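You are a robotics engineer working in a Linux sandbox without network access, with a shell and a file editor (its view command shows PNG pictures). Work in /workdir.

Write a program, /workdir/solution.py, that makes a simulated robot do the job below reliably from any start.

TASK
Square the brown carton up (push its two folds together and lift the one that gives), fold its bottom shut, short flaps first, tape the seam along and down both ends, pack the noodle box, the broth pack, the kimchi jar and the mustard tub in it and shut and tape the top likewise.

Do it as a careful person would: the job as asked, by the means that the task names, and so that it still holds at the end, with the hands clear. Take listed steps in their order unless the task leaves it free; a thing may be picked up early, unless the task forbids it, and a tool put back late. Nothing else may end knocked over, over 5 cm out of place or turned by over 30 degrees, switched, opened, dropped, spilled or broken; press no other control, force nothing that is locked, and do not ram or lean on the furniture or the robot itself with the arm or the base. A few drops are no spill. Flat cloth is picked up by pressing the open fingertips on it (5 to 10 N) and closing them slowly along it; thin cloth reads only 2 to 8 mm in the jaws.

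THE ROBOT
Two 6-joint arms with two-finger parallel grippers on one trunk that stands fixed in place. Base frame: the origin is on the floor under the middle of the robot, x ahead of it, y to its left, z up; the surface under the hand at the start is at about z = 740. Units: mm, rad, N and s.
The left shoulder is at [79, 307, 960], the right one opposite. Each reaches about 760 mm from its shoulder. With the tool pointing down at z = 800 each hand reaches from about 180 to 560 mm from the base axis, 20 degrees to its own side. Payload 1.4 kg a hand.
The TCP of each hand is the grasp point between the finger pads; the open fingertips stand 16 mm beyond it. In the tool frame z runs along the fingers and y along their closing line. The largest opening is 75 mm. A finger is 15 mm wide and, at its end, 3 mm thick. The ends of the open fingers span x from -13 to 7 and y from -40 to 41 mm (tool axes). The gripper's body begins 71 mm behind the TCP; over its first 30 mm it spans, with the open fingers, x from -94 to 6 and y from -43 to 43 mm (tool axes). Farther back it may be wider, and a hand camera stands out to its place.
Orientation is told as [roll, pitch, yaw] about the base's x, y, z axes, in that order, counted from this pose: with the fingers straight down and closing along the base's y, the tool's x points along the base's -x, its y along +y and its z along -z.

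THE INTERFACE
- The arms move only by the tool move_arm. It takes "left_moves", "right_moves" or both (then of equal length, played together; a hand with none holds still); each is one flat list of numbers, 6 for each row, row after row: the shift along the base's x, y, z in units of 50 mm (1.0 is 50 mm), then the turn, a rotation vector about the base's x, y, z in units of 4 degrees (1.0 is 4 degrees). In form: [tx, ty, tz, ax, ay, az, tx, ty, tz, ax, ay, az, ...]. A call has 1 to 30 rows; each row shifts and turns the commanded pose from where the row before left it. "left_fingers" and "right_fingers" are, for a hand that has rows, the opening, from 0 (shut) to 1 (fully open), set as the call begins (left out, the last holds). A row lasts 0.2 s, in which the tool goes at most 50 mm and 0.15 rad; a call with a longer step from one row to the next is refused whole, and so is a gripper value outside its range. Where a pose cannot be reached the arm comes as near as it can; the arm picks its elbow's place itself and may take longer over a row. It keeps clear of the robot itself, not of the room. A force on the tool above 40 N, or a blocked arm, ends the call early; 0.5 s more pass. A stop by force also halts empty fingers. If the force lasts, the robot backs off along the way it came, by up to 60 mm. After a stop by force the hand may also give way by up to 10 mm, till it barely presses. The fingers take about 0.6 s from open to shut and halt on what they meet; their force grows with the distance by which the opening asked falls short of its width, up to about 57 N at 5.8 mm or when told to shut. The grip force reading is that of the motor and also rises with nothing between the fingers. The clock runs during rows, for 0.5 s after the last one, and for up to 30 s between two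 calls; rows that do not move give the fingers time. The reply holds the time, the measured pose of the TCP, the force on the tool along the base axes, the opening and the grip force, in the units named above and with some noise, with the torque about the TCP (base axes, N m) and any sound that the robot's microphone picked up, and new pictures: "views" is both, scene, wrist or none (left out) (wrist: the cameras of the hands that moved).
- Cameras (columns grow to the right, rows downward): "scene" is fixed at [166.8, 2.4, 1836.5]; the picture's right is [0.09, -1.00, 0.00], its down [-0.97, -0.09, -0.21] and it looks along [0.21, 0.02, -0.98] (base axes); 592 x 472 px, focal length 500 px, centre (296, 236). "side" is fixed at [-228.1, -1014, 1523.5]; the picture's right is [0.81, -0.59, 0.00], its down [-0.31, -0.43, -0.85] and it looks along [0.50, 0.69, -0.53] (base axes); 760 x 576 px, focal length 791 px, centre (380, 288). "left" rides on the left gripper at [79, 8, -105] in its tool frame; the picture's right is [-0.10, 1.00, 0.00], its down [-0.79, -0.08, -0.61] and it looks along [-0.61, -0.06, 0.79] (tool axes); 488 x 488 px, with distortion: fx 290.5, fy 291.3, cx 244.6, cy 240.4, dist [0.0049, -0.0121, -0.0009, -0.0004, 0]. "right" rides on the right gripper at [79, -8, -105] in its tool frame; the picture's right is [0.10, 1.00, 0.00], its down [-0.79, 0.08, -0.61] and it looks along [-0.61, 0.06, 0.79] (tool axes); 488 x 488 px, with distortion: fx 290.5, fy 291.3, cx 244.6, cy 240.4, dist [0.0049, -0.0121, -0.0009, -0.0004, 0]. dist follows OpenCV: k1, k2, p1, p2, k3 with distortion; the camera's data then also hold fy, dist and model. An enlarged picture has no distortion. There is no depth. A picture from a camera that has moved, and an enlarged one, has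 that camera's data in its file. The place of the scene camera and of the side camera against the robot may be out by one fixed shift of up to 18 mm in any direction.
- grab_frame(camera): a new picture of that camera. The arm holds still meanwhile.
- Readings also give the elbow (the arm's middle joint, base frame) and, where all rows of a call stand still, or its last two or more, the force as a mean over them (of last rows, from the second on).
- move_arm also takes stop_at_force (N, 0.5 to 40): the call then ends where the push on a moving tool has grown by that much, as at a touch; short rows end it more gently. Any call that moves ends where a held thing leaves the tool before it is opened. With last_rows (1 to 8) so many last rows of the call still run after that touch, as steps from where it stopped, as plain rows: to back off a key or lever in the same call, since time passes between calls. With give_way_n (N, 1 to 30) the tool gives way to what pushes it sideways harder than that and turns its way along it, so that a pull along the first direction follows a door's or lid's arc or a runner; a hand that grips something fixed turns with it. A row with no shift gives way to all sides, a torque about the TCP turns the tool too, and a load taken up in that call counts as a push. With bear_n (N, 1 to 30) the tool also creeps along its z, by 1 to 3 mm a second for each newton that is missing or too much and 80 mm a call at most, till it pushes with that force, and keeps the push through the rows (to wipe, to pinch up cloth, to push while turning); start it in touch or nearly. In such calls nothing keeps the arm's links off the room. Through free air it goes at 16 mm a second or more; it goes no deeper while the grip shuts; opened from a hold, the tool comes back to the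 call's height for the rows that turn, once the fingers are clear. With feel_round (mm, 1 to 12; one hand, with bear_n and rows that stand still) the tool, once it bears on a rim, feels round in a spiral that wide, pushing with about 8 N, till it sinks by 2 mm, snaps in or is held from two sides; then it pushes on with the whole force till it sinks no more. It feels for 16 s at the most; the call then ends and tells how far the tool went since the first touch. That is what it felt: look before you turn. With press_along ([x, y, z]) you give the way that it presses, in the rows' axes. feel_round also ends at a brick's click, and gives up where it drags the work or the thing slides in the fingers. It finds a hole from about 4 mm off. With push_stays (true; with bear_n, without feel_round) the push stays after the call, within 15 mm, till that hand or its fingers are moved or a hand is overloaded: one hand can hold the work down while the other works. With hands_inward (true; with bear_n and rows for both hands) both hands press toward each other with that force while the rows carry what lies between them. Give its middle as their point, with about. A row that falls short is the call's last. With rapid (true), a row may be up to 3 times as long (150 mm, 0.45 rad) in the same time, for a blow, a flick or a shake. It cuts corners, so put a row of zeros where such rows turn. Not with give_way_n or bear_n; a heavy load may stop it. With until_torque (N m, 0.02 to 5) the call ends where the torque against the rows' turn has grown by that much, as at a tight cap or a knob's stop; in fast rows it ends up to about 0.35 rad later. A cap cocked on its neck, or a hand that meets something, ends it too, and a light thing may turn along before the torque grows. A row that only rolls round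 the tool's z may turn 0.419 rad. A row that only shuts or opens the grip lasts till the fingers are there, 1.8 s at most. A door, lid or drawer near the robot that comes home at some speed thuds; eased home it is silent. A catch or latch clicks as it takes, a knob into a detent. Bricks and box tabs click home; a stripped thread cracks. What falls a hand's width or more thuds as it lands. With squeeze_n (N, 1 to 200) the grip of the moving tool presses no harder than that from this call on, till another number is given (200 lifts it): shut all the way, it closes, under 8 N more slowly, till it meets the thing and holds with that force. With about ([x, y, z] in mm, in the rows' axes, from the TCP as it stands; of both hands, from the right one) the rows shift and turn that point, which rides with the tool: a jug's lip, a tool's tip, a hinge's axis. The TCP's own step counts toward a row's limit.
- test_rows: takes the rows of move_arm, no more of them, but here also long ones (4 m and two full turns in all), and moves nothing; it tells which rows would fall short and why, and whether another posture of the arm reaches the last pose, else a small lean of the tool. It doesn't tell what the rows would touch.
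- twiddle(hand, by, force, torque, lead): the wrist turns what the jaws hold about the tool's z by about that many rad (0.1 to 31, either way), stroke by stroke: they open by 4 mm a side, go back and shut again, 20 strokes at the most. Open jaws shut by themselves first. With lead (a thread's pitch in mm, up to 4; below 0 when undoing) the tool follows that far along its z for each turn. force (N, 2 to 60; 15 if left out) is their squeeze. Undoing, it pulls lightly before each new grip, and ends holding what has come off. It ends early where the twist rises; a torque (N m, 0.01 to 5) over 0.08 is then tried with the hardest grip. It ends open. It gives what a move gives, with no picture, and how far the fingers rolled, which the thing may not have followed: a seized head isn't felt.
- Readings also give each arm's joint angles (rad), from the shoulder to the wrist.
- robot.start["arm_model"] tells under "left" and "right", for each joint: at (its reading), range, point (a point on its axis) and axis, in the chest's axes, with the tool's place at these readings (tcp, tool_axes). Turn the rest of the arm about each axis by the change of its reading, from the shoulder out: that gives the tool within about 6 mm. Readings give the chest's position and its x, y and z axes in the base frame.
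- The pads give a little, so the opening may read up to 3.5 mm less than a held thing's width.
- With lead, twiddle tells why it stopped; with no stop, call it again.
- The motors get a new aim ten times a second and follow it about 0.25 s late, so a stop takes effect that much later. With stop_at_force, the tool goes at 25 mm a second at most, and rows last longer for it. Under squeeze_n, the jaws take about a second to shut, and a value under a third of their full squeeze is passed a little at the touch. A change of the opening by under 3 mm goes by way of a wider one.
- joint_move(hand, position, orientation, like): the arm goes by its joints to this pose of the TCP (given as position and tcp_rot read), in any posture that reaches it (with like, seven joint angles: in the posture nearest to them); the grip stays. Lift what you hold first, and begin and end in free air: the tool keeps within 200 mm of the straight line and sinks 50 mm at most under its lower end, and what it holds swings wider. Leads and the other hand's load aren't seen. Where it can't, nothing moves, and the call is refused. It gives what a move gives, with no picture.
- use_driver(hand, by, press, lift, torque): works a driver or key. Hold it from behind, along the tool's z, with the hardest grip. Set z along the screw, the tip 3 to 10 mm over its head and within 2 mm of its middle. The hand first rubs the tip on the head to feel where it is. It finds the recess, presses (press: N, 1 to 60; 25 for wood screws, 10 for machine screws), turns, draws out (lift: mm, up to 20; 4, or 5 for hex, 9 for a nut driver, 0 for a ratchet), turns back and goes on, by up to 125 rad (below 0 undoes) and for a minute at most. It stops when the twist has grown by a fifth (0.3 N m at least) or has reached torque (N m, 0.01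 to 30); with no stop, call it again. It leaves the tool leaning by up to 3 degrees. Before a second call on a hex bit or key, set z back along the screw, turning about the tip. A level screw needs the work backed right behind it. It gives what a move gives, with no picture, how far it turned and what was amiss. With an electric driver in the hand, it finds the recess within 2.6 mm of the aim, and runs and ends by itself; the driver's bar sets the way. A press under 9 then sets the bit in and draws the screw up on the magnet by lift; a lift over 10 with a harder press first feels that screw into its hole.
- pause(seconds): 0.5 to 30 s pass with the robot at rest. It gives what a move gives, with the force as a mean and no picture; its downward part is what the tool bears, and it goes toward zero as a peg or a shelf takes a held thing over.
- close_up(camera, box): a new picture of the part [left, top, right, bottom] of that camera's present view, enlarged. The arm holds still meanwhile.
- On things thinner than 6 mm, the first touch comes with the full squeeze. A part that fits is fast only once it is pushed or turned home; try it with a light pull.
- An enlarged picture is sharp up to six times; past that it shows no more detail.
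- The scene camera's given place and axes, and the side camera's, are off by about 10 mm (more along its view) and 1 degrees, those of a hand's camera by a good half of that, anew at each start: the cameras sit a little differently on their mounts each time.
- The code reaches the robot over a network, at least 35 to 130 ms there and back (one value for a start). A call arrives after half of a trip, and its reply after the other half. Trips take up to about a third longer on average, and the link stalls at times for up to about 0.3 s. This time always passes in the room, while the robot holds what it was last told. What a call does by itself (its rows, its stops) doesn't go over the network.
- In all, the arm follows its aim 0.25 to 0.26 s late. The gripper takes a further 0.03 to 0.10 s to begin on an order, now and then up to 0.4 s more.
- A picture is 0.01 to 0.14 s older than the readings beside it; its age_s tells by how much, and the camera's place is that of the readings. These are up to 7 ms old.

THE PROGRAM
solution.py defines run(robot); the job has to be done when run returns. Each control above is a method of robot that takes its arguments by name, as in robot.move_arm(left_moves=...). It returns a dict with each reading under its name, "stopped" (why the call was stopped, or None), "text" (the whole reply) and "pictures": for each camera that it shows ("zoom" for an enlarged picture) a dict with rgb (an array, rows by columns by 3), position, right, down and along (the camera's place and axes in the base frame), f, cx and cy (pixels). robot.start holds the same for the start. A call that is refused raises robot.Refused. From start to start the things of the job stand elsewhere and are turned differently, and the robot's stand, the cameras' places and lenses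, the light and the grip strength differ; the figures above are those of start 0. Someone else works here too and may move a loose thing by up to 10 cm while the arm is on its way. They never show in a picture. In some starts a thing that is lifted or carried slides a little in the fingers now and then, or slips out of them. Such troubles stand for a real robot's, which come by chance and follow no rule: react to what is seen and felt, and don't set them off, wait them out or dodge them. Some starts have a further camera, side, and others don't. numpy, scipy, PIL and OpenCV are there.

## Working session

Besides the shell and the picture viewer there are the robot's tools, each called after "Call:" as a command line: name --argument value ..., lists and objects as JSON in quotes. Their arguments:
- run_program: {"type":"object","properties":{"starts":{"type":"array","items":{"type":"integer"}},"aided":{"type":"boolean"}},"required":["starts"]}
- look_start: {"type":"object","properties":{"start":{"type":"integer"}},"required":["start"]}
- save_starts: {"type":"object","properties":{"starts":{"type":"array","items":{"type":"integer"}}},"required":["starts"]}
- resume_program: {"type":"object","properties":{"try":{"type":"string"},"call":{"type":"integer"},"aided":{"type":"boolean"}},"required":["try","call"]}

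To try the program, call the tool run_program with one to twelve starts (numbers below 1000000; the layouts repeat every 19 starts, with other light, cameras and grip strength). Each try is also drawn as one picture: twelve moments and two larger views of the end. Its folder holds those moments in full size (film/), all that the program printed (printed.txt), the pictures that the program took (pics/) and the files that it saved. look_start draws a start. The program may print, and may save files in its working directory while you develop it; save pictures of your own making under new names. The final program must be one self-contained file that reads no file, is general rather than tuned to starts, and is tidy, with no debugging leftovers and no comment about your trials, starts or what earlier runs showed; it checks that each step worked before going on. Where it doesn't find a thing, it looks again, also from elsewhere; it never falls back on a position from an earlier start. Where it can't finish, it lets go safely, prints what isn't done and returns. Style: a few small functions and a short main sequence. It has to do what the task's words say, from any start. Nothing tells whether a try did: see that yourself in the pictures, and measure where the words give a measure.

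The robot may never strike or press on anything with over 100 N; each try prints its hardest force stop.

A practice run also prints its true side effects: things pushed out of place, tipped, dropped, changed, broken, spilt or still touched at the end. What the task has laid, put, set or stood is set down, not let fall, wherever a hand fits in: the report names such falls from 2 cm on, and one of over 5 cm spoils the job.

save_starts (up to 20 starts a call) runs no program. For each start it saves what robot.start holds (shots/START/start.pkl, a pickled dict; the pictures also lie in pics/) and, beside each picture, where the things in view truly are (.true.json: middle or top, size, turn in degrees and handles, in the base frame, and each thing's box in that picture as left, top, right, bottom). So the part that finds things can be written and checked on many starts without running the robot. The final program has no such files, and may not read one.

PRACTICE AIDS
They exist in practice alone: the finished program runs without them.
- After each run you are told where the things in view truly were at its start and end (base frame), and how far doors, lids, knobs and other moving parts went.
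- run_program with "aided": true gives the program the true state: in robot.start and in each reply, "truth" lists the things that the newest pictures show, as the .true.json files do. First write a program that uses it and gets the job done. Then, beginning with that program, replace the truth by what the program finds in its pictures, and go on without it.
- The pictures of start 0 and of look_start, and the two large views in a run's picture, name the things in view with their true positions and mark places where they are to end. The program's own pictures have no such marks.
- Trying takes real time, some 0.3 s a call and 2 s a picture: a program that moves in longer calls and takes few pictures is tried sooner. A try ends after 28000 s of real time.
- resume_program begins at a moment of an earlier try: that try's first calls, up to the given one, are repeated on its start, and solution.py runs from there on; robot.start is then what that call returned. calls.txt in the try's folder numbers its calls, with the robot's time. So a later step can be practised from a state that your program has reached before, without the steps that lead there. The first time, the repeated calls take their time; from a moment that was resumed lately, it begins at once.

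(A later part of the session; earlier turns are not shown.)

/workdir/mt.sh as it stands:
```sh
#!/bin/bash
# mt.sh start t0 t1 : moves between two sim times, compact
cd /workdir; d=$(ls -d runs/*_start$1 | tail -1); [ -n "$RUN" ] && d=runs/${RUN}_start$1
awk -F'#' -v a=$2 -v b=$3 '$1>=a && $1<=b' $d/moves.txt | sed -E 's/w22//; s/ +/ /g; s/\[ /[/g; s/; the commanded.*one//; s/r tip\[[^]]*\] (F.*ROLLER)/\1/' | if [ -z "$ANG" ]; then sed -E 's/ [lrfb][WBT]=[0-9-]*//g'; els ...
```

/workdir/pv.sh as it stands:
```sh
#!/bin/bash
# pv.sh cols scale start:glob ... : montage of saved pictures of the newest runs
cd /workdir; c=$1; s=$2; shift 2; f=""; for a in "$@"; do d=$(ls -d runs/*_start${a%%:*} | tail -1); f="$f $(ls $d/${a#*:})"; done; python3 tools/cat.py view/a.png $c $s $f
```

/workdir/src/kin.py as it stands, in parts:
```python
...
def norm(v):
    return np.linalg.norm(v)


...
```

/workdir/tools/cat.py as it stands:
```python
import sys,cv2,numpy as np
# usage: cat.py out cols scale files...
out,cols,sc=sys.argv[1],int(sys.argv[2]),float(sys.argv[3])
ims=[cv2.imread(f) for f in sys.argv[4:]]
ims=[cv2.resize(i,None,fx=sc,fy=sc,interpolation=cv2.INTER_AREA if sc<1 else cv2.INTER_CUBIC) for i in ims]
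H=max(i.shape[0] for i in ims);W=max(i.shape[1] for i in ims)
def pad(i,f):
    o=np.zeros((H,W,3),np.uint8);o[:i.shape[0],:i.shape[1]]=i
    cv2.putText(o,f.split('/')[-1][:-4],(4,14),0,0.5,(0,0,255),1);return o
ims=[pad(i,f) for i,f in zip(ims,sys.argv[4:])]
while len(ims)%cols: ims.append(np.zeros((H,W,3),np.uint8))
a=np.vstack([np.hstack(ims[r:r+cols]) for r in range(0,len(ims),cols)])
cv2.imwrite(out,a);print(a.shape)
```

```bash
cd /workdir && awk '/SAVED step 8/{f=1} f' runs/071_start25/log.txt | head -24 | sed -E 's/ +/ /g' | cut -c1-190; ls runs/071_start25/*.jpg | tr '\n' ' ' | sed 's/runs.071_start25.//g'; grep -n "bro" runs/071_start25/log.txt | head -8 | cut -c1-190
```

```text
561#260 ======== SAVED step 8
571#263 wrist broth pa F(284,174,742|80) true ([294.0, 177.0, 772.0], -96.0, 0)
572#265 wrist broth pa F(286,172,742|80) true ([294.0, 177.0, 772.0], -96.0, 0)
576#267 pick_up r broth pack (0.00,[ 0 0 45],R) 965.50 FAILED Failed the fingers missed the broth pack
576#267 pack broth pack FAILED Failed the fingers missed the broth pack
593#274 back_off -> None 
593#275 find_carton -> F(411,-113,740|96) h190 misfit 3.0 rW=90
593#275 plan_move broth pack -> ((0.00,[ 0 0 45],R),F(308,168,740|78)) 
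593#275 plan_move broth pack -> ((0.00,[ 0 0 45],R),F(308,168,740|78)) 
600#277 wrist broth pa F(301,181,738|110) true ([304.0, 175.0, 768.0], 99.0, 90)
601#279 wrist broth pa F(303,179,735|110) true ([304.0, 175.0, 768.0], 99.0, 90)
607#281 pick_up l broth pack (0.00,[ 0 0 45],R) 875 -> 739.00 w39.9 mount[1 0 2]
616#285 let_go l 40 -> None [308 168 786]
625#289 find_carton -> F(412,-115,740|97) h190 misfit 3.0 rW=90
635#292 wrist broth pa F(313,161,754|73) true ([307.0, 164.0, 768.0], -9.0, 90)
637#294 wrist broth pa F(309,161,752|68) true ([307.0, 164.0, 768.0], -9.0, 90)
641#296 pick_up r broth pack (0.00,[ 0 0 45],R) 965.50 FAILED Failed the fingers missed the broth pack
641#296 pack broth pack FAILED Failed the fingers missed the broth pack
654#302 back_off -> None 
654#303 find_carton -> F(411,-113,740|96) h190 misfit 3.0 rW=90
654#303 plan_move broth pack -> ((0.00,[ 0 0 45],R),F(308,156,740|68)) 
654#303 plan_move broth pack -> ((0.00,[ 0 0 45],R),F(308,156,740|68)) 
659#305 wrist broth pa F(303,170,739|77) true ([307.0, 166.0, 768.0], -103.0, 90)
661#307 wrist broth pa F(306,170,735|78) true ([307.0, 166.0, 768.0], -103.0, 90)
s01_tips.jpg s02_red.jpg s03_bro.jpg s04_bro.jpg s05_box.jpg s06_box.jpg s07_box.jpg s08_box.jpg s09_box.jpg s10_box.jpg s11_box.jpg s12_box.jpg s13_red.jpg s14_red.jpg s15_red.jpg s16_red.jpg s17_red.jpg s18_red.jpg s19_box.jpg s20_box.jpg s21_box.jpg s22_box.jpg s23_box.jpg s24_noo.jpg s25_noo.jpg s26_box.jpg s27_noo.jpg s28_noo.jpg s29_box.jpg s30_bro.jpg s31_bro.jpg s32_box.jpg s33_bro.jpg s34_bro.jpg s35_box.jpg s36_bro.jpg s37_bro.jpg s38_box.jpg s39_bro.jpg s40_bro.jpg s41_box.jpg s42_bro.jpg s43_bro.jpg s44_box.jpg s45_bro.jpg s46_bro.jpg s47_box.jpg s48_bro.jpg s49_bro.jpg s50_box.jpg s51_bro.jpg s52_bro.jpg s53_box.jpg s54_fail.jpg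 5: 24#11 survey  -> None F(400,-121,740|90)nooF(411,266,740|-7)[411.0, 259.0, 757.0] broF(431,165,740|69)[429.0, 158.0, 772.0] kimF(606,214,740|0)[604.0, 205.0, 770.0] musF(569,341,740|-0)[5
7: 26#12 plan_move broth pack -> ((0.00,[ 0  0 45],R),F(296,180,740|84)) 
8: 32#14   wrist broth pa F(427,162,740|68) true ([429.0, 158.0, 772.0], -113.0, 0)
9: 34#16   wrist broth pa F(429,162,739|68) true ([429.0, 158.0, 772.0], -113.0, 0)
10: 39#18 pick_up l broth pack (0.00,[ 0  0 45],R) 875 -> 739.00 w40.3 mount[ 1 -1  2]
90:571#263   wrist broth pa F(284,174,742|80) true ([294.0, 177.0, 772.0], -96.0, 0)
91:572#265   wrist broth pa F(286,172,742|80) true ([294.0, 177.0, 772.0], -96.0, 0)
92:576#267 pick_up r broth pack (0.00,[ 0  0 45],R) 965.50 FAILED Failed the fingers missed the broth pack
```

```bash
cd /workdir && export RUN=071; ./mt.sh 25 562 594 | sed -E 's/ +/ /g' | cut -c1-160; ./pv.sh 4 0.5 25:s29_box.jpg 25:s30_bro.jpg 25:s31_bro.jpg 25:s32_box.jpg; grep -h -B3 "missed the" runs/071_start3[359]/log.txt | sed -E 's/ +/ /g' | cut -c1-150 | grep -v '^--\|pack [bk]'; grep -h "pick_up" runs/071*/log.txt | grep -v FAILED | sed -E 's/.*pick_up (.) (...).*-> ([0-9.]*) (w[0-9.]*) mount(.*)/\1 \2 \3 \4 \5/' | sed -E 's/ +/ /g' | sort | awk '{printf "%s; ", $0}' | cut -c1-2500
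```

```text
571#262 _traced_play r tip[283 169 849] F[1 3 -1] w75 
571#262 pick_up r tip[283 169 849] F[1 3 -1] w75 
572#264 pick_up r tip[271 163 814] F[1 2 0] w75 
574#266 pick_up r tip[277 175 786] F[-1 1 9] w75 
576#267 grip r tip[277 176 789] F[-3 -1 11] w65 
579#269 relax r tip[276 177 792] F[-2 4 9] w58 right hand out of reach, approached as far as the arm can: row 1 (row 1: the arm wo
581#270 grip r tip[268 165 781] F[1 3 0] w70 
582#271 shift r tip[266 166 825] F[-0 0 -1] w70 
584#272 back_off r tip[265 165 991] F[0 3 0] w70 
593#274 _traced_play r tip[178 -534 1007] F[1 -1 1] w70 
593#274 back_off r tip[178 -534 1007] F[1 -1 1] w70 
(366, 1776, 3)
710#322 find_carton -> F(400,-172,740|92) h190 misfit 3.2 rW=88
717#324 wrist broth pa F(354,151,741|30) true ([353.0, 149.0, 772.0], 31.0, 0)
719#326 wrist broth pa F(353,152,742|29) true ([353.0, 149.0, 772.0], 31.0, 0)
722#328 pick_up r broth pack (0.00,[ 0 0 45],R) 965.50 FAILED Failed the fingers missed the broth pack
745#339 find_carton -> F(412,-163,740|85) h190 misfit 1.7 rW=88
754#342 wrist broth pa F(425,95,743|64) true ([428.0, 81.0, 772.0], 64.0, 0)
755#344 wrist broth pa F(422,95,741|64) true ([428.0, 81.0, 772.0], 64.0, 0)
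759#346 pick_up r broth pack (0.00,[ 0 0 45],R) 965.50 FAILED Failed the fingers missed the broth pack
1237#611 find_carton -> F(414,-172,740|92) h190 misfit 2.2 rW=88
1244#614 wrist kimchi j F(367,148,749|-0) true ([369.0, 135.0, 770.0], 83.0, 0)
1246#616 wrist kimchi j F(369,149,747|-0) true ([369.0, 135.0, 770.0], 83.0, 0)
1254#618 pick_up r kimchi jar (0.00,[ 0 0 41],R) 965.50 FAILED Failed the fingers missed the kimchi jar
1266#625 find_carton -> F(414,-172,740|92) h190 misfit 2.2 rW=88
1274#628 wrist kimchi j F(337,138,747|0) true ([344.0, 122.0, 770.0], 82.0, 0)
1275#630 wrist kimchi j F(335,136,747|0) true ([344.0, 122.0, 770.0], 82.0, 0)
1284#632 pick_up r kimchi jar (0.00,[ 0 0 41],R) 965.50 FAILED Failed the fingers missed the kimchi jar
l bro 739.00 w39.8 [-2 5 -4]; l bro 739.00 w39.8 [-4 -4 2]; l bro 739.00 w39.8 [-4 -4 3]; l bro 739.00 w39.8 [4 0 1]; l bro 739.00 w39.9 [ 1 -1 3]; l bro 739.00 w39.9 [1 0 2]; l bro 739.00 w39.9 [1 1 2]; l bro 739.00 w39.9 [3 0 2]; l bro 739.00 w40.0 [ 0 -1 -0]; l bro 739.00 w40.0 [-4 5 -2]; l bro 739.00 w40.0 [-5 3 -1]; l bro 739.00 w40.1 [ 2 -1 5]; l bro 739.00 w40.1 [-2 -1 -6]; l bro 739.00 w40.1 [-4 5 -2]; l bro 739.00 w40.1 [-4 5 -4]; l bro 739.00 w40.2 [ 1 -0 3]; l bro 739.00 w40.2 [ 2 2 -9]; l bro 739.00 w40.3 [ 1 -1 2]; l bro 739.00 w40.3 [ 2 2 -11]; l bro 739.00 w40.3 [ 2 2 -15]; l bro 739.00 w40.7 [-5 4 0]; l bro 740.05 w40.1 [-3 5 -7]; l bro 742.02 w39.8 [ -5 3 -11]; l bro 742.55 w56.0 [-0 -2 -1]; l bro 743.96 w56.0 [ 0 -2 -1]; l bro 746.65 w40.3 [-3 -3 2]; l kim 739.00 w53.1 [ 7 2 -12]; l kim 740.93 w52.8 [-3 5 -4]; l kim 741.18 w52.8 [ 2 -0 1]; l kim 741.51 w52.9 [-0 -1 -0]; l kim 742.10 w53.0 [-3 5 -5]; l kim 742.43 w53.2 [-1 1 3]; l kim 742.65 w52.7 [ 5 1 -3]; l kim 743.04 w52.8 [-3 5 -5]; l kim 743.08 w53.2 [-1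 1 2]; l kim 743.10 w53.2 [-1 2 2]; l kim 743.31 w53.2 [-1 1 2]; l kim 743.37 w53.2 [-1 1 2]; l kim 743.44 w53.2 [-1 1 2]; l kim 743.55 w53.2 [-1 1 2]; l kim 743.56 w53.2 [-1 1 2]; l kim 743.64 w53.2 [-1 1 2]; l kim 743.68 w53.1 [ 1 2 -7]; l kim 743.76 w53.2 [-1 1 1]; l kim 743.84 w53.3 [-4 4 -3]; l kim 744.50 w52.9 [-2 -1 -4]; l kim 744.82 w52.8 [-1 1 1]; l kim 745.95 w52.7 [ -5 3 -11]; l kim 746.24 w52.8 [-2 -1 -4]; l kim 746.65 w52.8 [-3 -3 2]; l kim 746.82 w52.9 [ 5 2 -3]; l mus 739.00 w44.4 [ 1 1 11]; l mus 739.00 w44.5 [12 0 6]; l mus 739.00 w44.8 [9 1 3]; l mus 739.00 w44.9 [-2 5 -5]; l mus 739.00 w44.9 [-3 5 -5]; l mus 739.00 w44.9 [-5 -4 5]; l mus 739.00 w45.0 [ 0 2 -4]; l mus 739.00 w45.0 [ 3 3 -12]; l mus 739.00 w45.1 [ 3 2 -12]; l mus 741.37 w44.9 [-4 3 -8]; l mus 741.38 w44.6 [-0 -2 -1]; l mus 741.87 w44.9 [ -4 2 -10]; l mus 743.08 w44.9 [-2 -1 -5]; l mus 748.17 w45.2 [ 2 2 -8]; l noo 739.00 w48.2 [ 3 2 -14]; l noo 739.13 w47.9 [ 1 -1 2]; l noo 739.66 w48.3 [ 3 0 -1]; l noo 740.88 w47.9 [ 4 0 -2]; l noo 740.94 w48.3 [ 2 1 -0]; l noo 741.07 w48.2 [-5 4 -2]; l noo 741.45 w48.0 [-2 -1 -4]; l noo 741.78 w48.0 [-3 5 -7]; l noo 741.90 w47.9 [-4 3 -9]; l noo 741.94 w47.9 [ -4 3 -10]; l noo 741.98 w47.9 [-0 1 3]; l noo 742.23 w48.0 [-2 -2 -5]; l noo 742.40 w48.2 [-4 5 -3]; l noo 742.53 w47.9 [-1 1 1]; l noo 742.87 w48.2 [-4 4 -4]; l noo 742.93 w48.1 [-1 -1 -2]; l noo 743.33 w47.9 [ -4 2 -12]; l noo 744.37 w48.0 [-3 -3 -1]; l noo 
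```

View /workdir/view/a.png

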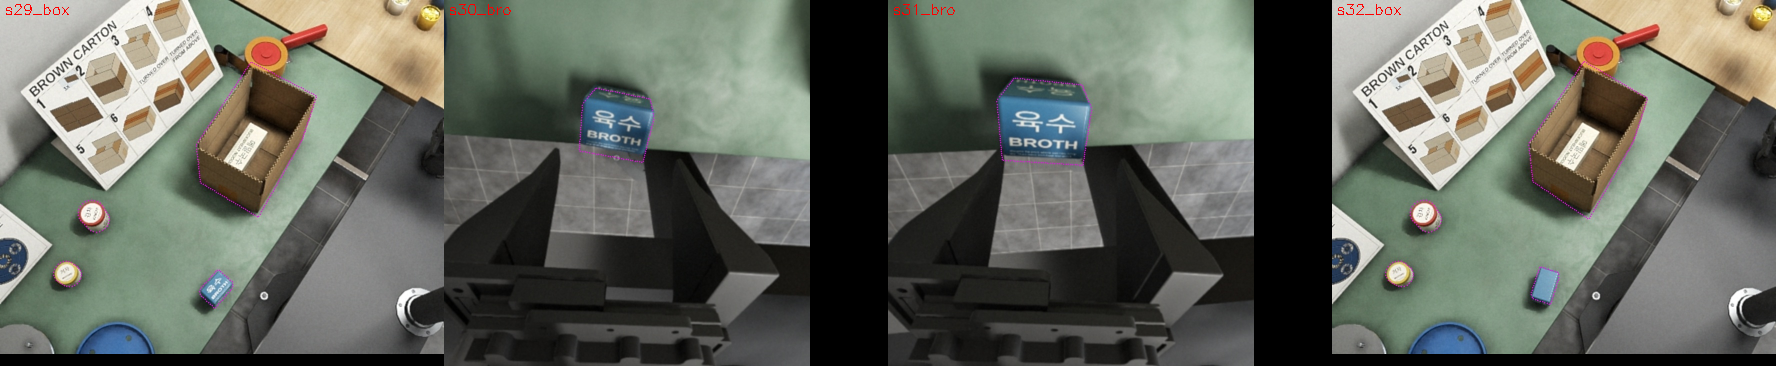

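```bash
cd /workdir && python3 - <<'E'
import re, glob, numpy as np
for f in sorted(glob.glob('runs/071_start*/moves.txt')):
    out = {'l': [], 'r': []}
    for l in open(f):
        for m in re.finditer(r'([lr]) tip\[\s*(-?\d+)\s+(-?\d+)\s+(-?\d+)\]', l):
            P = np.array(m.groups()[1:], float); P[1] = abs(P[1]); d = P - (181, 535, 1007)
            if np.linalg.norm(d) < 45 and (not out[m[1]] or out[m[1]][-1][0] != l.split()[0]): out[m[1]].append((l.split()[0], int(np.linalg.norm(d))))
    print(f[9:16], *[k + ': ' + ' '.join(str(x[1]) for x in v[:34]) for k, v in out.items()], sep='  ')
E
export RUN=071; ./mt.sh 33 711 724 | sed -E 's/ +/ /g' | cut -c1-160;  ./mt.sh 35 746 760 | sed -E 's/ +/ /g' | cut -c1-160; ./mt.sh 39 1238 1256 | sed -E 's/ +/ /g' | cut -c1-200
```

```text
start21  l: 2 2 2 2 2 3 2 3 3 3 1 2 1 2 3 2 3 3 4 1 3 1 1  r: 2 2 1 3 4 2 4 1 2 3 2 2 14 5 2 2 1 3 3 2 2
start25  l: 2 2 1 4 1 2 2 2 2 3 2 1 1 1 3 1 3 1 4  r: 2 3 2 2 3 3 1 1 1 2 2 3 3 18 3 2 11 2 1
start28  l: 2 4 2 4 2 4 3 3 5 1 1 2 3 3 4 2 1 3 4 4 1 3 1 4 3 3 2 3 4  r: 2 4 4 1 2 2 4 2 5 2 4 1 12 3 2 4 4 6 3 3 3 1 3 2 1 2
start29  l: 1 2 1 1 3 1 3 3 3 2 2 2 2 1 1 4 1 1 1 1 1 1  r: 3 2 3 0 1 2 2 1 1 2 2 14 5 3 3 3 3 3 1 2 2
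start31  l: 2 2 2 3 3 2 4 4 4 7 5 4 8 6 3 3 1 3 1 3 2 2 2 1 1 1 4 3 1 1 3 1 2 3  r: 3 2 2 1 2 1 3 1 1 4 4 4 2 3 2 2 4 2 1 3 4 5 2 3 1 1 3 3 2 2 3
start32  l: 2 1 1 2 3 1 1 3 2 1 1 1 1 3 3 2 1 1 1 3 1 1 1 1 1 1 3 3  r: 3 2 2 3 3 4 3 1 1 0 2 4 3 12 3 4 3 3 3 2 2 1 2 3
start33  l: 2 3 1 3 2 1 2 1 4 3 3 1 2 3 1 3 2 1 1 3 2 3 2  r: 2 2 3 2 3 1 1 3 3 2 3 1 2 3 14 5 3 2
start34  l: 1 2 3 2 2 1 3 3 3 2 1 2 1 1 1 2 1 2 3 1 2 3 2 4 2 2 5 2 1  r: 3 2 3 2 2 2 2 3 3 2 2 3 5 3
start35  l: 2 1 2 2 3 2 3 2 2 1 1 1 1 1 1 41 2 2 2 2 2 2 2 2 1  r: 1 2 3 0 1 0 1 2 3 2 2 2 1 1 15 2 5 3 3 2 4 4 5 2 2
start38  l: 2 2 2 2 2 2 1 1 3 3 3 2 2 1 1 2 2 1 2 2 3 1 1 2 1 2  r: 2 2 2 2 1 1 1 1 3 3 2 12 16 3 2 7 2 2 2 1 3 2
start39  l: 2 2 3 2 1 1 3 2 2 1 2 1 1 1 2 2 1 1 2 1 1 2 2 1 1 0 1 1 2 3 1 2 2 1  r: 3 3 2 1 1 1 3 2 2 2 1 1 3 1 2 12 2 20 2 4 24 25 1 4 8 19 3 3 4 2 2 1 3 3
start43  l: 3 2 2 3 2 3 1 1 1 3 3 2 2 3 2 2 1 2 1 3 3 2 2 2 2 2 1 3 1 2  r: 3 1 1 2 3 4 3 1 2 2 3 3 3 2 2 16 6 5 1 3
717#323 pick_up r tip[339 143 852] F[-2 -2 -0] w75 BOX[479 -167 797 92]
719#325 pick_up r tip[344 147 814] F[2 3 -0] w75 
720#327 pick_up r tip[355 158 790] F[1 -2 10] w75 
722#328 grip r tip[353 158 793] F[0 -2 14] w69 
754#341 _traced_play r tip[417 78 851] F[0 -0 -0] w75 BOX[486 -175 797 85]
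754#341 pick_up r tip[417 78 851] F[0 -0 -0] w75 
755#343 pick_up r tip[415 89 815] F[1 2 -1] w75 
757#345 pick_up r tip[425 105 792] F[-0 3 10] w75 
759#346 grip r tip[425 104 794] F[-2 1 13] w70 
1244#613 _traced_play r tip[350 131 860] F[-2 -2 -1] w75 BOX[490 -175 797 92]
1244#613 pick_up r tip[350 131 860] F[-2 -2 -1] w75 
1246#615 pick_up r tip[351 129 831] F[-0 -0 1] w75 
1247#617 pick_up r tip[352 132 807] F[0 -0 13] w75 
1254#618 grip r tip[360 141 804] F[-1 -1 9] w0 
1256#620 relax r tip[344 123 810] F[2 2 -0] w0 
```

```bash
cd /workdir && awk '/SAVED step 8/{f=1} f' runs/071_start43/log.txt | sed -E 's/ +/ /g; s/\(0.00,\[ 0 0 [0-9]*\],R\)//; s/FAILED Failed/!/' | cut -c1-130 | grep -v "back_off\|^[0-9#]* pack .*!" | head -90
```

```text
783#372 ======== SAVED step 8
783#372 plan_move broth pack -> (,F(356,144,740|-98)) 
783#372 plan_move broth pack -> (,F(356,144,740|-98)) 
792#374 wrist broth pa F(493,292,736|-53) true ([495.0, 290.0, 772.0], -48.0, 0)
794#376 wrist broth pa None true ([457.0, 231.0, 772.0], -48.0, 0)
794#376 pick_up l broth pack  875 ! the broth pack is not where it was
805#383 find_carton -> F(392,-159,740|91) h190 misfit 2.0 rW=87
805#383 plan_move broth pack -> (,F(380,132,740|30)) 
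805#383 plan_move broth pack -> (,F(380,132,740|30)) 
812#385 wrist broth pa F(453,236,739|-53) true ([457.0, 231.0, 772.0], -48.0, 0)
812#385 pick_up l broth pack  875 ! the broth pack is not where it was
821#392 find_carton -> F(392,-159,740|91) h190 misfit 2.0 rW=87
821#392 plan_move broth pack -> (,F(356,144,740|-98)) 
821#392 plan_move broth pack -> (,F(356,144,740|-98)) 
829#394 wrist broth pa F(456,235,734|-54) true ([457.0, 231.0, 772.0], -48.0, 0)
831#396 wrist broth pa F(460,231,730|-54) true ([457.0, 231.0, 772.0], -48.0, 0)
837#398 pick_up l broth pack  875 -> 739.00 w40.2 mount[ 2 2 -9]
846#402 let_go l 40 -> None [357 143 786]
854#406 find_carton -> F(392,-159,740|91) h190 misfit 1.9 rW=87
854#406 plan_move broth pack -> (,F(356,144,740|-98)) 
854#406 plan_move broth pack -> (,F(356,144,740|-98)) 
862#408 wrist broth pa F(353,146,734|-99) true ([353.0, 142.0, 772.0], -93.0, 0)
863#410 wrist broth pa F(356,144,731|-98) true ([353.0, 142.0, 772.0], -93.0, 0)
869#412 pick_up l broth pack  875 -> 739.00 w40.3 mount[ 2 2 -11]
877#416 let_go l 40 -> None [356 144 786]
886#420 find_carton -> F(392,-159,740|91) h190 misfit 2.0 rW=87
888#422 find_carton -> F(392,-159,740|91) h190 misfit 2.0 rW=87
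897#425 wrist broth pa F(346,149,743|-93) true ([350.0, 141.0, 772.0], -93.0, 0)
899#427 wrist broth pa F(343,148,740|-93) true ([350.0, 141.0, 772.0], -93.0, 0)
903#429 pick_up r broth pack  965.50 -> 740.36 w56.8 mount[ 4 3 -3]
921#435 let_go r 39.48 851.36 -> None [ 408 -169 815]
928#438 find_carton -> F(396,-157,740|90) h190 misfit 1.6 rW=87 rB=90
928#438 stow broth pack R [-3 0 61] 740.36 [-6 4 -0] -> [ 406 -170 770] [-6 4 -0]
928#438 find_packed broth pack -> [ 410 -171 782] 
940#442 take_again r broth pack [ 406 -170 770] R [-3 0 61] -> None 
950#447 let_go r 41.84 851.36 -> None [ 411 -156 815]
956#450 find_carton -> F(396,-158,740|91) h190 misfit 1.6 rW=87 rB=90
956#450 stow broth pack R [-3 0 61] 740.36 [ 4 -1 0] -> [ 411 -156 770] [-6 4 -0]
956#450 find_packed broth pack -> [ 410 -158 782] 
956#450 pack broth pack -> None 
958#451 ======== SAVED step 9
958#451 plan_move kimchi jar -> ((3.00,[ 0 0 35],R),F(428,84,740|-0)) 
958#451 plan_move kimchi jar -> ((3.00,[ 0 0 35],R),F(428,84,740|-0)) 
973#453 wrist kimchi j F(611,121,730|-0) true ([607.0, 116.0, 770.0], 74.0, 0)
975#455 wrist kimchi j F(611,119,727|-0) true ([607.0, 116.0, 770.0], 74.0, 0)
980#457 pick_up l kimchi jar (3.00,[ 0 0 35],R) 875 -> 739.00 w53.1 mount[ 7 2 -12]
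990#461 let_go l 40 -> None [430 83 774]
996#465 find_carton -> F(396,-157,740|90) h190 misfit 1.6 rW=87 rB=90
1004#468 wrist kimchi j F(425,82,750|0) true ([425.0, 76.0, 770.0], 74.0, 0)
1006#470 wrist kimchi j F(424,82,746|0) true ([425.0, 76.0, 770.0], 74.0, 0)
1011#472 pick_up r kimchi jar  965.50 -> 745.76 w53.4 mount[ 4 3 -3]
1028#477 let_go r 72.35 814.76 ! the kimchi jar would not go down to its place
1028#477 stow kimchi jar R [-3 0 57] 745.76 [-6 4 -0] ! the kimchi jar would not go down to its place
1047#483 let_go r 40 -> None [427 83 786]
1060#490 find_carton -> F(396,-157,740|90) h190 misfit 1.5 rW=87 rB=90
1068#493 wrist kimchi j F(424,86,750|1) true ([423.0, 80.0, 770.0], 77.0, 0)
1070#495 wrist kimchi j F(421,85,746|0) true ([423.0, 80.0, 770.0], 77.0, 0)
1075#497 pick_up r kimchi jar  965.50 -> 745.92 w53.0 mount[ 4 4 -3]
1098#505 let_go r 72.80 814.92 -> None [ 357 -162 796]
1104#508 find_carton -> F(396,-158,740|90) h190 misfit 1.6 rW=87 rB=90
1104#508 stow kimchi jar R [-3 0 57] 745.92 [-6 4 -0] -> [ 357 -162 755] [-6 4 -0]
1104#508 find_packed kimchi jar -> [ 358 -155 744] 
1104#508 pack kimchi jar -> None 
1105#509 ======== SAVED step 10
1105#509 plan_move mustard tub -> (,F(428,96,740|-0)) 
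1105#509 plan_move mustard tub -> (,F(428,96,740|-0)) 
1123#511 wrist mustard F(516,231,733|-0) true ([533.0, 224.0, 760.0], 40.0, 0)
1124#513 wrist mustard F(546,220,740|-0) true ([533.0, 224.0, 760.0], 40.0, 0)
1124#513 pick_up l mustard tub  875 ! the mustard tub is not where it was
1134#520 find_carton -> F(396,-158,740|91) h190 misfit 1.6 rW=87 rB=90
1134#520 plan_move mustard tub -> (,F(428,96,740|-0)) 
1134#520 plan_move mustard tub -> (,F(428,96,740|-0)) 
1151#522 wrist mustard F(517,231,734|-0) true ([533.0, 224.0, 760.0], 40.0, 0)
1153#524 wrist mustard F(546,219,740|-0) true ([533.0, 224.0, 760.0], 40.0, 0)
1153#524 pick_up l mustard tub  875 ! the mustard tub is not where it was
1163#531 find_carton -> F(396,-157,740|90) h190 misfit 1.6 rW=87 rB=90
1163#531 plan_move mustard tub -> (,F(428,96,740|-0)) 
1163#531 plan_move mustard tub -> (,F(428,96,740|-0)) 
1180#533 wrist mustard F(518,230,735|-1) true ([533.0, 224.0, 760.0], 40.0, 0)
1182#535 wrist mustard F(549,219,741|-1) true ([533.0, 224.0, 760.0], 40.0, 0)
1182#535 pick_up l mustard tub  875 ! the mustard tub is not where it was
1192#542 find_carton -> F(396,-157,740|90) h190 misfit 1.6 rW=87 rB=90
1192#542 plan_move mustard tub -> (,F(440,84,740|-1)) 
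1192#542 plan_move mustard tub -> (,F(440,84,740|-1)) 
1208#544 wrist mustard F(518,229,733|-0) true ([533.0, 224.0, 760.0], 40.0, 0)
1210#546 wrist mustard F(540,221,737|-0) true ([533.0, 224.0, 760.0], 40.0, 0)
1210#546 pick_up l mustard tub  875 ! the mustard tub is not where it was
1220#553 find_carton -> F(396,-158,740|90) h190 misfit 1.6 rW=87 rB=90
1220#553 plan_move mustard tub -> (,F(440,84,740|-0)) 
1220#553 plan_move mustard tub -> (,F(440,84,740|-0)) 
```

```bash
cd /workdir && export RUN=071; awk '/^1220#553 plan/{f=1} f' runs/071_start43/log.txt | sed -E 's/ +/ /g' | cut -c1-150 | sed -n 3,9p; ./mt.sh 43 1012 1030 | sed -E 's/ +/ /g' | cut -c1-160;  ./mt.sh 43 1228 1262 | sed -E 's/ +/ /g' | cut -c1-190; ls runs/071_start43/*mus*.jpg | tr '\n' ' ' | sed 's/runs.071_start43.//g'; grep -n "mus" runs/071_start43/log.txt | head -5 | cut -c1-330; ./pv.sh 4 0.55 $(ls runs/071_start43/*mus*.jpg | tail -4 | sed 's/.*\//43:/')
```

```text
1237#555 wrist mustard F(524,228,735|-1) true ([533.0, 224.0, 760.0], 40.0, 0)
1238#557 wrist mustard F(534,224,736|-0) true ([533.0, 224.0, 760.0], 40.0, 0)
1244#559 pick_up l mustard tub (0.00,[ 0 0 21],R) 875 -> 739.00 w45.0 mount[ 3 3 -12]
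1253#563 let_go l 40 -> None [441 85 762]
1260#567 find_carton -> F(396,-158,740|90) h190 misfit 1.6 rW=87 rB=90
1260#567 plan_move mustard tub -> ((0.00,[ 0 0 21],R),F(440,84,740|-0)) 
1260#567 plan_move mustard tub -> ((0.00,[ 0 0 21],R),F(440,84,740|-0)) 
1021#474 _traced_play r tip[379 -160 940] F[-1 -1 -1] w53 BOX[396 -167 797 91]
1021#474 pack r tip[379 -160 940] F[-1 -1 -1] w53 
1023#475 stow r tip[356 -161 838] F[1 0 -1] w53 
1025#476 grip r tip[353 -161 834] F[-1 -0 2] w53 
1028#477 grip r tip[351 -161 832] F[-1 -0 2] w53 
1237#554 pick_up l tip[540 233 831] F[3 -0 -0] w75 BOX[396 -167 797 91]
1238#556 pick_up l tip[527 229 796] F[-1 -0 0] w75 
1240#558 pick_up l tip[536 225 763] F[-3 -0 -0] w75 
1244#559 grip l tip[536 225 762] F[-0 1 0] w45 
1247#560 move_aside l tip[441 84 775] F[-0 -1 1] w45 BOX[472 -162 797 91]
1250#561 grip l tip[441 84 763] F[-1 0 4] w45 
1252#562 grip l tip[441 84 763] F[-1 0 4] w45 
1253#563 grip l tip[441 85 762] F[-0 1 0] w55 
1254#564 shift l tip[441 86 803] F[0 -1 1] w55 
1256#565 move_aside l tip[440 87 877] F[0 0 0] w55 
1260#566 look l tip[180 534 1008] F[-0 0 -0] w55 BOX[472 -162 797 91]
s06_mus.jpg s07_mus.jpg s68_mus.jpg s69_mus.jpg s71_mus.jpg s72_mus.jpg s74_mus.jpg s75_mus.jpg s77_mus.jpg s78_mus.jpg s80_mus.jpg s81_mus.jpg s83_mus.jpg s84_mus.jpg 5: 23#11 survey  -> None F(400,-151,740|90)nooF(385,226,740|-7)[378.0, 216.0, 757.0] broF(325,146,740|-83)[317.0, 135.0, 772.0] kimF(614,123,740|-0)[607.0, 116.0, 770.0] musF(520,128,740|-0)[513.0, 119.0, 760.0]
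13: 56#26 plan_move mustard tub -> ((0.00,[ 0  0 21],R),F(536,216,740|-0)) 
14: 69#29   wrist mustard  F(512,121,736|-1) true ([513.0, 119.0, 760.0], 41.0, 0)
15: 70#31   wrist mustard  F(513,114,727|-1) true ([513.0, 119.0, 760.0], 41.0, 0)
16: 76#33 pick_up l mustard tub (0.00,[ 0  0 21],R) 875 -> 739.00 w45.0 mount[ 0  2 -4]
(403, 1612, 3)
```

View /workdir/view/a.png

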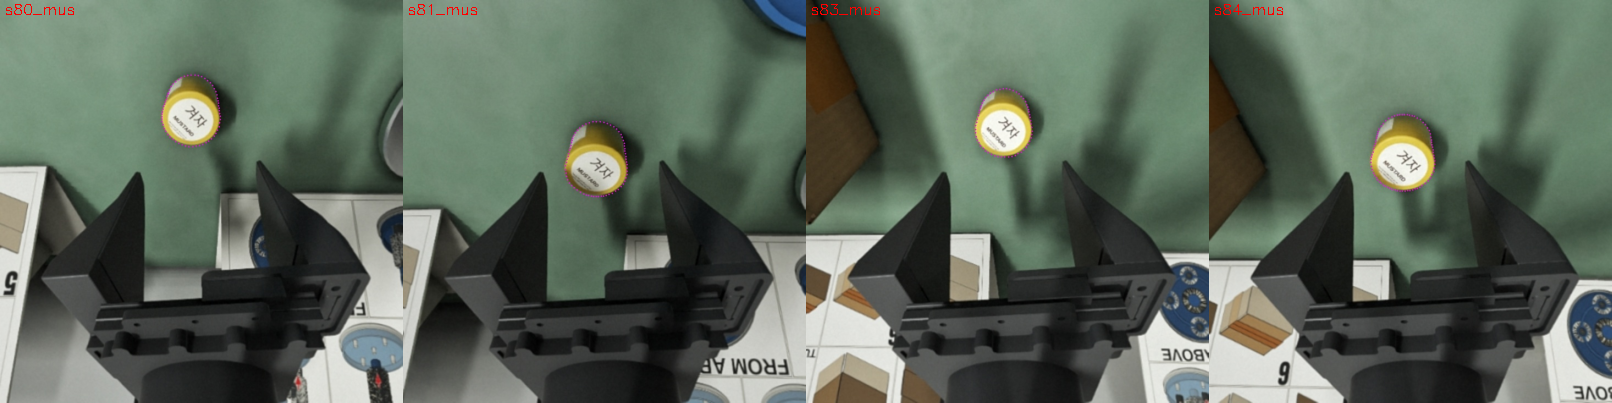

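```bash
cd /workdir && export RUN=071; ./mt.sh 43 1262 1290 | sed -E 's/ +/ /g' | cut -c1-190; tail -16 runs/071_start43/log.txt | head -6 | cut -c1-150; for s in 32 35 39 28; do echo == $s; grep -B3 -A1 "left the tool" runs/071_start$s/moves.txt | sed -E 's/ +/ /g; s/stopped in (row [0-9]*).*measured one/SLIP \1/' | cut -c1-130; done
```

```text
1266#568 pick_up l tip[446 88 834] F[-0 -0 0] w75 BOX[472 -162 797 91]
1267#570 pick_up l tip[438 88 796] F[-1 1 -0] w75 
1268#572 pick_up l tip[439 84 763] F[-0 -1 1] w75 
1272#573 grip l tip[439 84 762] F[0 0 1] w45 
1274#574 move_aside l tip[438 84 815] F[2 -2 1] w27 stopped in row 9 (left hand): the held thing left the tool 
1277#576 relax l tip[440 84 817] F[-2 0 0] w1 
1278#577 grip l tip[440 84 817] F[-0 -0 0] w30 
1280#578 shift l tip[439 85 862] F[-2 1 -1] w30 
1281#579 back_off l tip[440 84 991] F[-2 0 -1] w30 
1285#580 back_off l tip[180 533 1006] F[1 0 1] w30 BOX[472 -162 797 91]
1260#567 plan_move mustard tub -> ((0.00,[ 0  0 21],R),F(440,84,740|-0)) 
1266#569   wrist mustard  F(437,87,741|-0) true ([439.0, 79.0, 760.0], 40.0, 0)
1267#571   wrist mustard  F(439,84,738|-1) true ([439.0, 79.0, 760.0], 40.0, 0)
1272#573 pick_up l mustard tub (0.00,[ 0  0 21],R) 875 -> 739.00 w45.1 mount[  3   2 -12]
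1274#574 pack mustard tub FAILED Failed stopped in row 9 (left hand): the held thing left the tool; the commanded pose is now the measured one
1285#580 back_off  -> None 
== 32
 33#15 pick_up l tip[423 93 816] F[1 0 0] w75 
 34#17 pick_up l tip[423 94 790] F[ 0 -0 1] w75 
 38#18 grip l tip[423 93 789] F[0 0 0] w56 
 40#19 move_aside l tip[461 159 870] F[-0 -0 0] w38 SLIP row 8 
 42#21 relax l tip[461 160 872] F[ 0 -0 -0] w0 
== 35
105#45 pick_up l tip[366 11 820] F[-0 0 2] w75 
107#47 pick_up l tip[365 9 786] F[ 0 -0 0] w75 
111#48 grip l tip[365 9 786] F[ 1 -1 0] w40 
114#49 move_aside l tip[490 130 867] F[-2 1 0] w22 SLIP row 12 
116#51 relax l tip[490 130 867] F[0 0 0] w0 
--
376#158 sight r tip[ 327 -550 799] F[-0 1 -1] w75 
378#160 seize r tip[ 327 -551 759] F[ 0 -1 0] w50 
380#161 grip r tip[ 328 -551 759] F[-0 -1 3] w22 
382#162 take r tip[ 333 -545 913] F[-0 -0 0] w0 SLIP row 7 BOX[ 356 -230 871 146] lB=95 rB=97 fB=51
384#164 relax r tip[ 325 -550 905] F[-0 0 -0] w0 
--
1225#576 tape l tip[ 448 -163 931] F[-3 2 -1] w41 
1231#577 tape l tip[ 180 535 1006] F[ 1 -0 1] w41 
1234#579 put_down r tip[ 304 -304 1214] F[ 0 1 -5] w22 ROLLER[-60 190 174] BOX[ 448 -102 797 142] lT=92 rT=96
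1241#580 put_down r tip[ 361 -514 982] F[ 1 -1 -1] w0 ROLLER[-154 104 165] SLIP row 30 heard: thud BOX[448 -97 797 144] rT=96
== 39
1036#517 pick_up r tip[353 163 821] F[ 2 3 -0] w75 
1037#519 pick_up r tip[354 162 789] F[-1 -0 0] w75 
1040#520 grip r tip[354 162 789] F[-0 -1 -0] w56 
1043#521 pack r tip[350 157 948] F[2 2 1] w36 SLIP row 11 
1046#523 relax r tip[349 156 947] F[-2 -3 -1] w0 
--
1382#674 pick_up r tip[382 155 797] F[-2 -3 1] w75 
1384#676 pick_up r tip[388 161 769] F[ 3 3 -0] w75 
1388#677 grip r tip[389 161 768] F[ 1 1 -1] w45 BOX[ 490 -175 797 92] lW=88
1393#678 pack r tip[ 412 -117 970] F[-3 -1 -1] w27 SLIP row 26 heard: thud BOX[ 414 -182 797 92] rW=88 lW=88 fT=-7
1396#680 relax r tip[ 413 -117 969] F[ 0 1 -0] w0 
--
1473#702 pick_up r tip[405 37 794] F[ 1 2 -0] w75 
1475#704 pick_up r tip[404 36 763] F[-2 -2 1] w75 
1479#705 grip r tip[404 36 762] F[-1 0 -0] w45 
1481#706 pack r tip[397 32 862] F[ 0 -1 -1] w32 SLIP row 8 
1483#708 relax r tip[396 31 860] F[2 3 0] w0 
--
1641#768 sight r tip[ 467 -496 800] F[-1 -0 0] w75 BOX[451 -98 797 139] rW=88 rT=96 bT=51
1643#770 seize r tip[ 466 -495 760] F[ 1 -0 -0] w55 
1645#771 grip r tip[ 466 -495 759] F[ 1 -1 2] w22 
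1647#772 take r tip[ 470 -489 914] F[-1 0 -0] w0 ROLLER[-280 -10 13] SLIP row 7 BOX[451 -98 797 139] rW=88 rT=96 fT=49 bT=51
1650#774 relax r tip[ 465 -496 906] F[ 1 -1 1] w0 
== 28
964#410 hold_both_flaps l tip[ 371 -124 833] F[ 1 -3 19] w58 BOX[ 423 -113 797 148] lW=87 lT=114 rT=94 fT=52 bT=40
965#411 go r tip[ 318 -308 1211] F[-1 -1 -3] w22 ROLLER[-66 190 178] 
966#412 relax l tip[ 375 -125 838] F[1 0 2] w57 BOX[ 423 -113 797 148] lW=87 lT=113 rT=94 fT=51 bT=40
967#413 tape l tip[ 378 -123 863] F[0 1 8] w44 SLIP row 3 BOX[ 422 -114 797 148] lW=87 lT=92 rT=94 fT=38 bT=40
969#415 relax l tip[ 381 -121 862] F[-2 1 8] w41 BOX[ 422 -114 797 148] lW=87 lT=92 rT=94 fT=36 bT=40
```

```bash
cd /workdir && export RUN=071; f() { sed -E 's/ +/ /g; s/\([0-9.]*,\[ 0 0 [0-9]*\],R\)//; s/FAILED Failed/!/' | cut -c1-${1:-140}; }; echo 31; awk '/SAVED step 3/{f=1} f' runs/071_start31/log.txt | head -14 | f; ./mt.sh 31 285 400 | f 170 | head -32
```

```text
31
238#102 ======== SAVED step 3
265#108 find_carton (,,) -> F(444,-145,740|98) h262 misfit 1.6 rW=87 rB=106
265#108 fold_short_flaps 187.00 -> None 
267#109 ======== SAVED step 4
284#114 bend_long_flaps 187.00 None -> None 
289#116 find_carton (,,) -> F(417,-149,740|94) h236 misfit 3.7 rW=87 rB=96 fB=51
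311#122 bend_long_flaps 187.00 r -> None 
316#124 find_carton (,,) -> F(388,-151,740|94) h236 misfit 2.8 rW=87 rB=96 fB=53
338#130 bend_long_flaps 187.00 r -> None 
344#132 find_carton (,,) -> F(355,-149,740|98) h236 misfit 2.0 rW=87 rB=96 fB=53
344#132 fold_long_flaps 187.00 ! a long flap would not give
346#133 back_off -> None 
346#134 find_carton -> F(355,-149,740|98) h236 misfit 2.0 rW=87 rB=96 fB=53
364#139 bend_long_flaps 187.00 None -> None 
289#115 look l tip[182 534 1014] F[1 1 -0] w0 | r tip[178 -535 1006] F[2 -1 0] w74 BOX[314 -148 871 94]
295#117 bend_long_flaps l tip[521 5 1001] F[-1 -0 -1] w0 | r tip[305 -156 1046] F[0 -1 -0] w74 BOX[391 -146 871 94]
296#118 bend_long_flaps l tip[524 -145 991] F[-4 2 -1] w0 | r tip[312 -156 984] F[1 0 0] w74 
301#119 bend_long_flaps r tip[385 -151 927] F[-0 -0 19] w74 BOX[390 -146 871 94]
304#120 g l tip[464 -143 931] F[2 3 4] w0 BOX[382 -146 871 94]
311#122 bend_long_flaps l tip[489 -48 1030] F[1 -0 1] w0 | r tip[343 -153 1060] F[0 -2 -1] w74 BOX[370 -150 871 94]
316#123 look l tip[183 532 1011] F[-0 1 0] w0 | r tip[182 -535 1006] F[-0 -0 -1] w74 BOX[293 -151 871 94]
322#125 bend_long_flaps l tip[489 5 1001] F[-1 -0 0] w0 | r tip[277 -158 1046] F[-0 -2 -2] w74 BOX[370 -150 871 94]
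324#126 bend_long_flaps l tip[495 -147 990] F[-3 1 0] w0 | r tip[283 -158 982] F[-0 1 1] w74 
328#127 bend_long_flaps r tip[355 -153 928] F[-1 -2 18] w74 BOX[368 -150 872 94]
331#128 g l tip[434 -142 922] F[5 -0 1] w0 BOX[354 -150 870 96]
338#130 bend_long_flaps l tip[460 -49 1033] F[2 -1 1] w0 | r tip[313 -156 1060] F[0 -0 -1] w74 BOX[346 -150 870 99]
344#131 look l tip[182 533 1011] F[-1 0 0] w0 | r tip[180 -535 1006] F[-0 0 1] w74 BOX[269 -159 867 99]
352#135 bend_long_flaps l tip[445 12 1004] F[-2 0 -0] w0 | r tip[245 -164 1046] F[0 1 -0] w74 BOX[346 -150 870 99]
353#136 bend_long_flaps l tip[462 -139 988] F[-2 1 -1] w0 | r tip[250 -165 982] F[-1 1 0] w74 
357#137 g l tip[382 -136 922] F[-3 2 0] w0 | r tip[314 -160 924] F[-0 -1 2] w74 BOX[290 -153 869 101]
364#139 bend_long_flaps l tip[419 -43 1032] F[2 -1 0] w0 | r tip[280 -158 1059] F[-0 -1 -1] w74 BOX[258 -154 860 97]
369#140 look l tip[186 531 1012] F[0 0 1] w0 | r tip[178 -535 1004] F[1 0 1] w74 BOX[186 -160 831 96]
375#142 bend_long_flaps l tip[398 -14 1003] F[-1 0 -0] w0 | r tip[158 -137 1046] F[0 -0 0] w74 BOX[256 -154 860 96]
377#143 bend_long_flaps l tip[374 -163 990] F[-1 1 -0] w0 | r tip[162 -140 982] F[-0 0 1] w74 
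381#144 bend_long_flaps r tip[221 -151 915] F[3 1 10] w74 BOX[248 -162 857 90]
384#145 g l tip[308 -150 927] F[5 -0 1] w0 BOX[248 -162 857 90]
391#147 bend_long_flaps l tip[359 -61 1032] F[2 -1 -0] w0 | r tip[193 -141 1057] F[1 -0 -1] w74 BOX[249 -162 857 90]
397#148 look l tip[182 533 1013] F[0 -0 -1] w0 | r tip[177 -533 1005] F[-0 0 0] w74 BOX[181 -159 820 90]
```

```bash
cd /workdir && export RUN=071; f() { sed -E 's/ +/ /g; s/\([0-9.]*,\[ 0 0 [0-9]*\],R\)//; s/FAILED Failed/!/' | cut -c1-${1:-140}; }; ANG=1 ./mt.sh 31 240 286 | f 190;  ANG=1 ./mt.sh 29 250 285 | f 190 | grep bend; grep -h "bend_long\|fold_short" -A1 runs/07[01]*/log.txt | grep "find_carton" | sed -E 's/.*F\((.*)\) h(...) misfit ([0-9.]*)(.*)/\2 \3/' | awk '{printf "%s ", $0}' | cut -c1-900; ls runs/071_start31/*box.jpg | head -12 | tail -5
```

```text
243#103 fold_short_flaps l tip[438 25 1025] F[-1 -1 -1] w49 | r tip[463 -320 1019] F[-2 1 -2] w48 BOX[448 -146 871 93] rW=83 lW=83
248#104 fold_short_flaps l tip[445 -70 884] F[-2 -2 3] w49 | r tip[458 -227 876] F[1 1 2] w48 BOX[438 -146 871 98] rW=87 lW=87 lB=
260#106 fold_short_flaps l tip[439 12 1047] F[-0 -0 -0] w49 | r tip[464 -307 1042] F[2 -1 1] w48 BOX[438 -144 871 98] rW=87 lW=87 
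265#107 look l tip[183 533 1011] F[0 0 0] w49 | r tip[180 -534 1007] F[0 -2 -0] w48 BOX[361 -152 871 98] rW=87 rB=106
271#110 bend_long_flaps l tip[536 16 1002] F[-1 1 -0] w0 | r tip[335 -159 1045] F[2 0 1] w74 BOX[438 -144 871 98] rW=87 lW=87 lB=1
273#111 bend_long_flaps l tip[551 -135 992] F[-2 1 1] w0 | r tip[340 -160 981] F[1 0 0] w74 
277#112 g l tip[481 -137 923] F[2 1 0] w0 | r tip[411 -147 930] F[1 0 5] w74 BOX[396 -144 871 95] rW=88 lW=88 lB=97 rB=96 fT=4
284#114 bend_long_flaps l tip[506 -39 1031] F[4 -0 -1] w0 | r tip[369 -155 1059] F[1 0 0] w74 BOX[391 -146 871 94] rW=87 lW=87 lB=
236 2.5 165 2.4 236 1.7 236 1.5 165 1.3 236 1.7 165 2.2 236 3.7 236 2.8 236 2.0 236 4.5 236 4.5 236 1.3 165 1.3 236 4.9 236 3.4 236 2.8 236 2.1 236 1.5 165 1.5 236 1.3 236 1.6 165 2.4 236 1.9 
runs/071_start31/s16_box.jpg
runs/071_start31/s17_box.jpg
runs/071_start31/s18_box.jpg
runs/071_start31/s19_box.jpg
runs/071_start31/s20_box.jpg
```

```bash
cd /workdir && cat tools/boxset.py | head -40; grep -n "bend_long\|fold_long" runs/070_start33/log.txt | head -3
```

```text
# builds a list of scene pictures with the carton's fitted frame and state
exec(open('/workdir/tools/off.py').read())
def boxset(pattern):
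    out=[]
    for run in sorted(glob.glob('/workdir/runs/'+pattern)):
        grabs=[int(l.split()[0]) for l in open(run+'/calls.txt') if 'grab_frame' in l]
        pics=[p for p in sorted(glob.glob(run+'/pics/*.png')) if not os.path.basename(p).startswith('000')]
        if len(pics)!=len(grabs): print('skip',run,len(pics),len(grabs)); continue
        step=0; last=None
        for l in open(run+'/log.txt'):
            if 'SAVED step' in l: step=int(l.split()[-1])
            m=re.match(r' *(\d+)#(\d+) find_carton',l)
            if not m or int(m[2]) not in grabs: continue
            f=re.search(r"F\((.*?),(.*?),.*?\|(.*?)\) h(\d+) misfit ([\d. ]*)",l)
            if f: last=Frame(*map(float,f.groups()[:3]))
            out.append(dict(run=run,step=step,t=int(m[1]),pic=pics[grabs.index(int(m[2]))],box=last,h=f and int(f[4]),misfit=f and f[5],first=pics[2]))
    return out
def view_for(e):
    d=pic(e['pic']); v=View(d,shift_of(e['run'])); v.rgb=d['rgb']; return v
26:217#85 fold_long_flaps 187.00 -> None 
```

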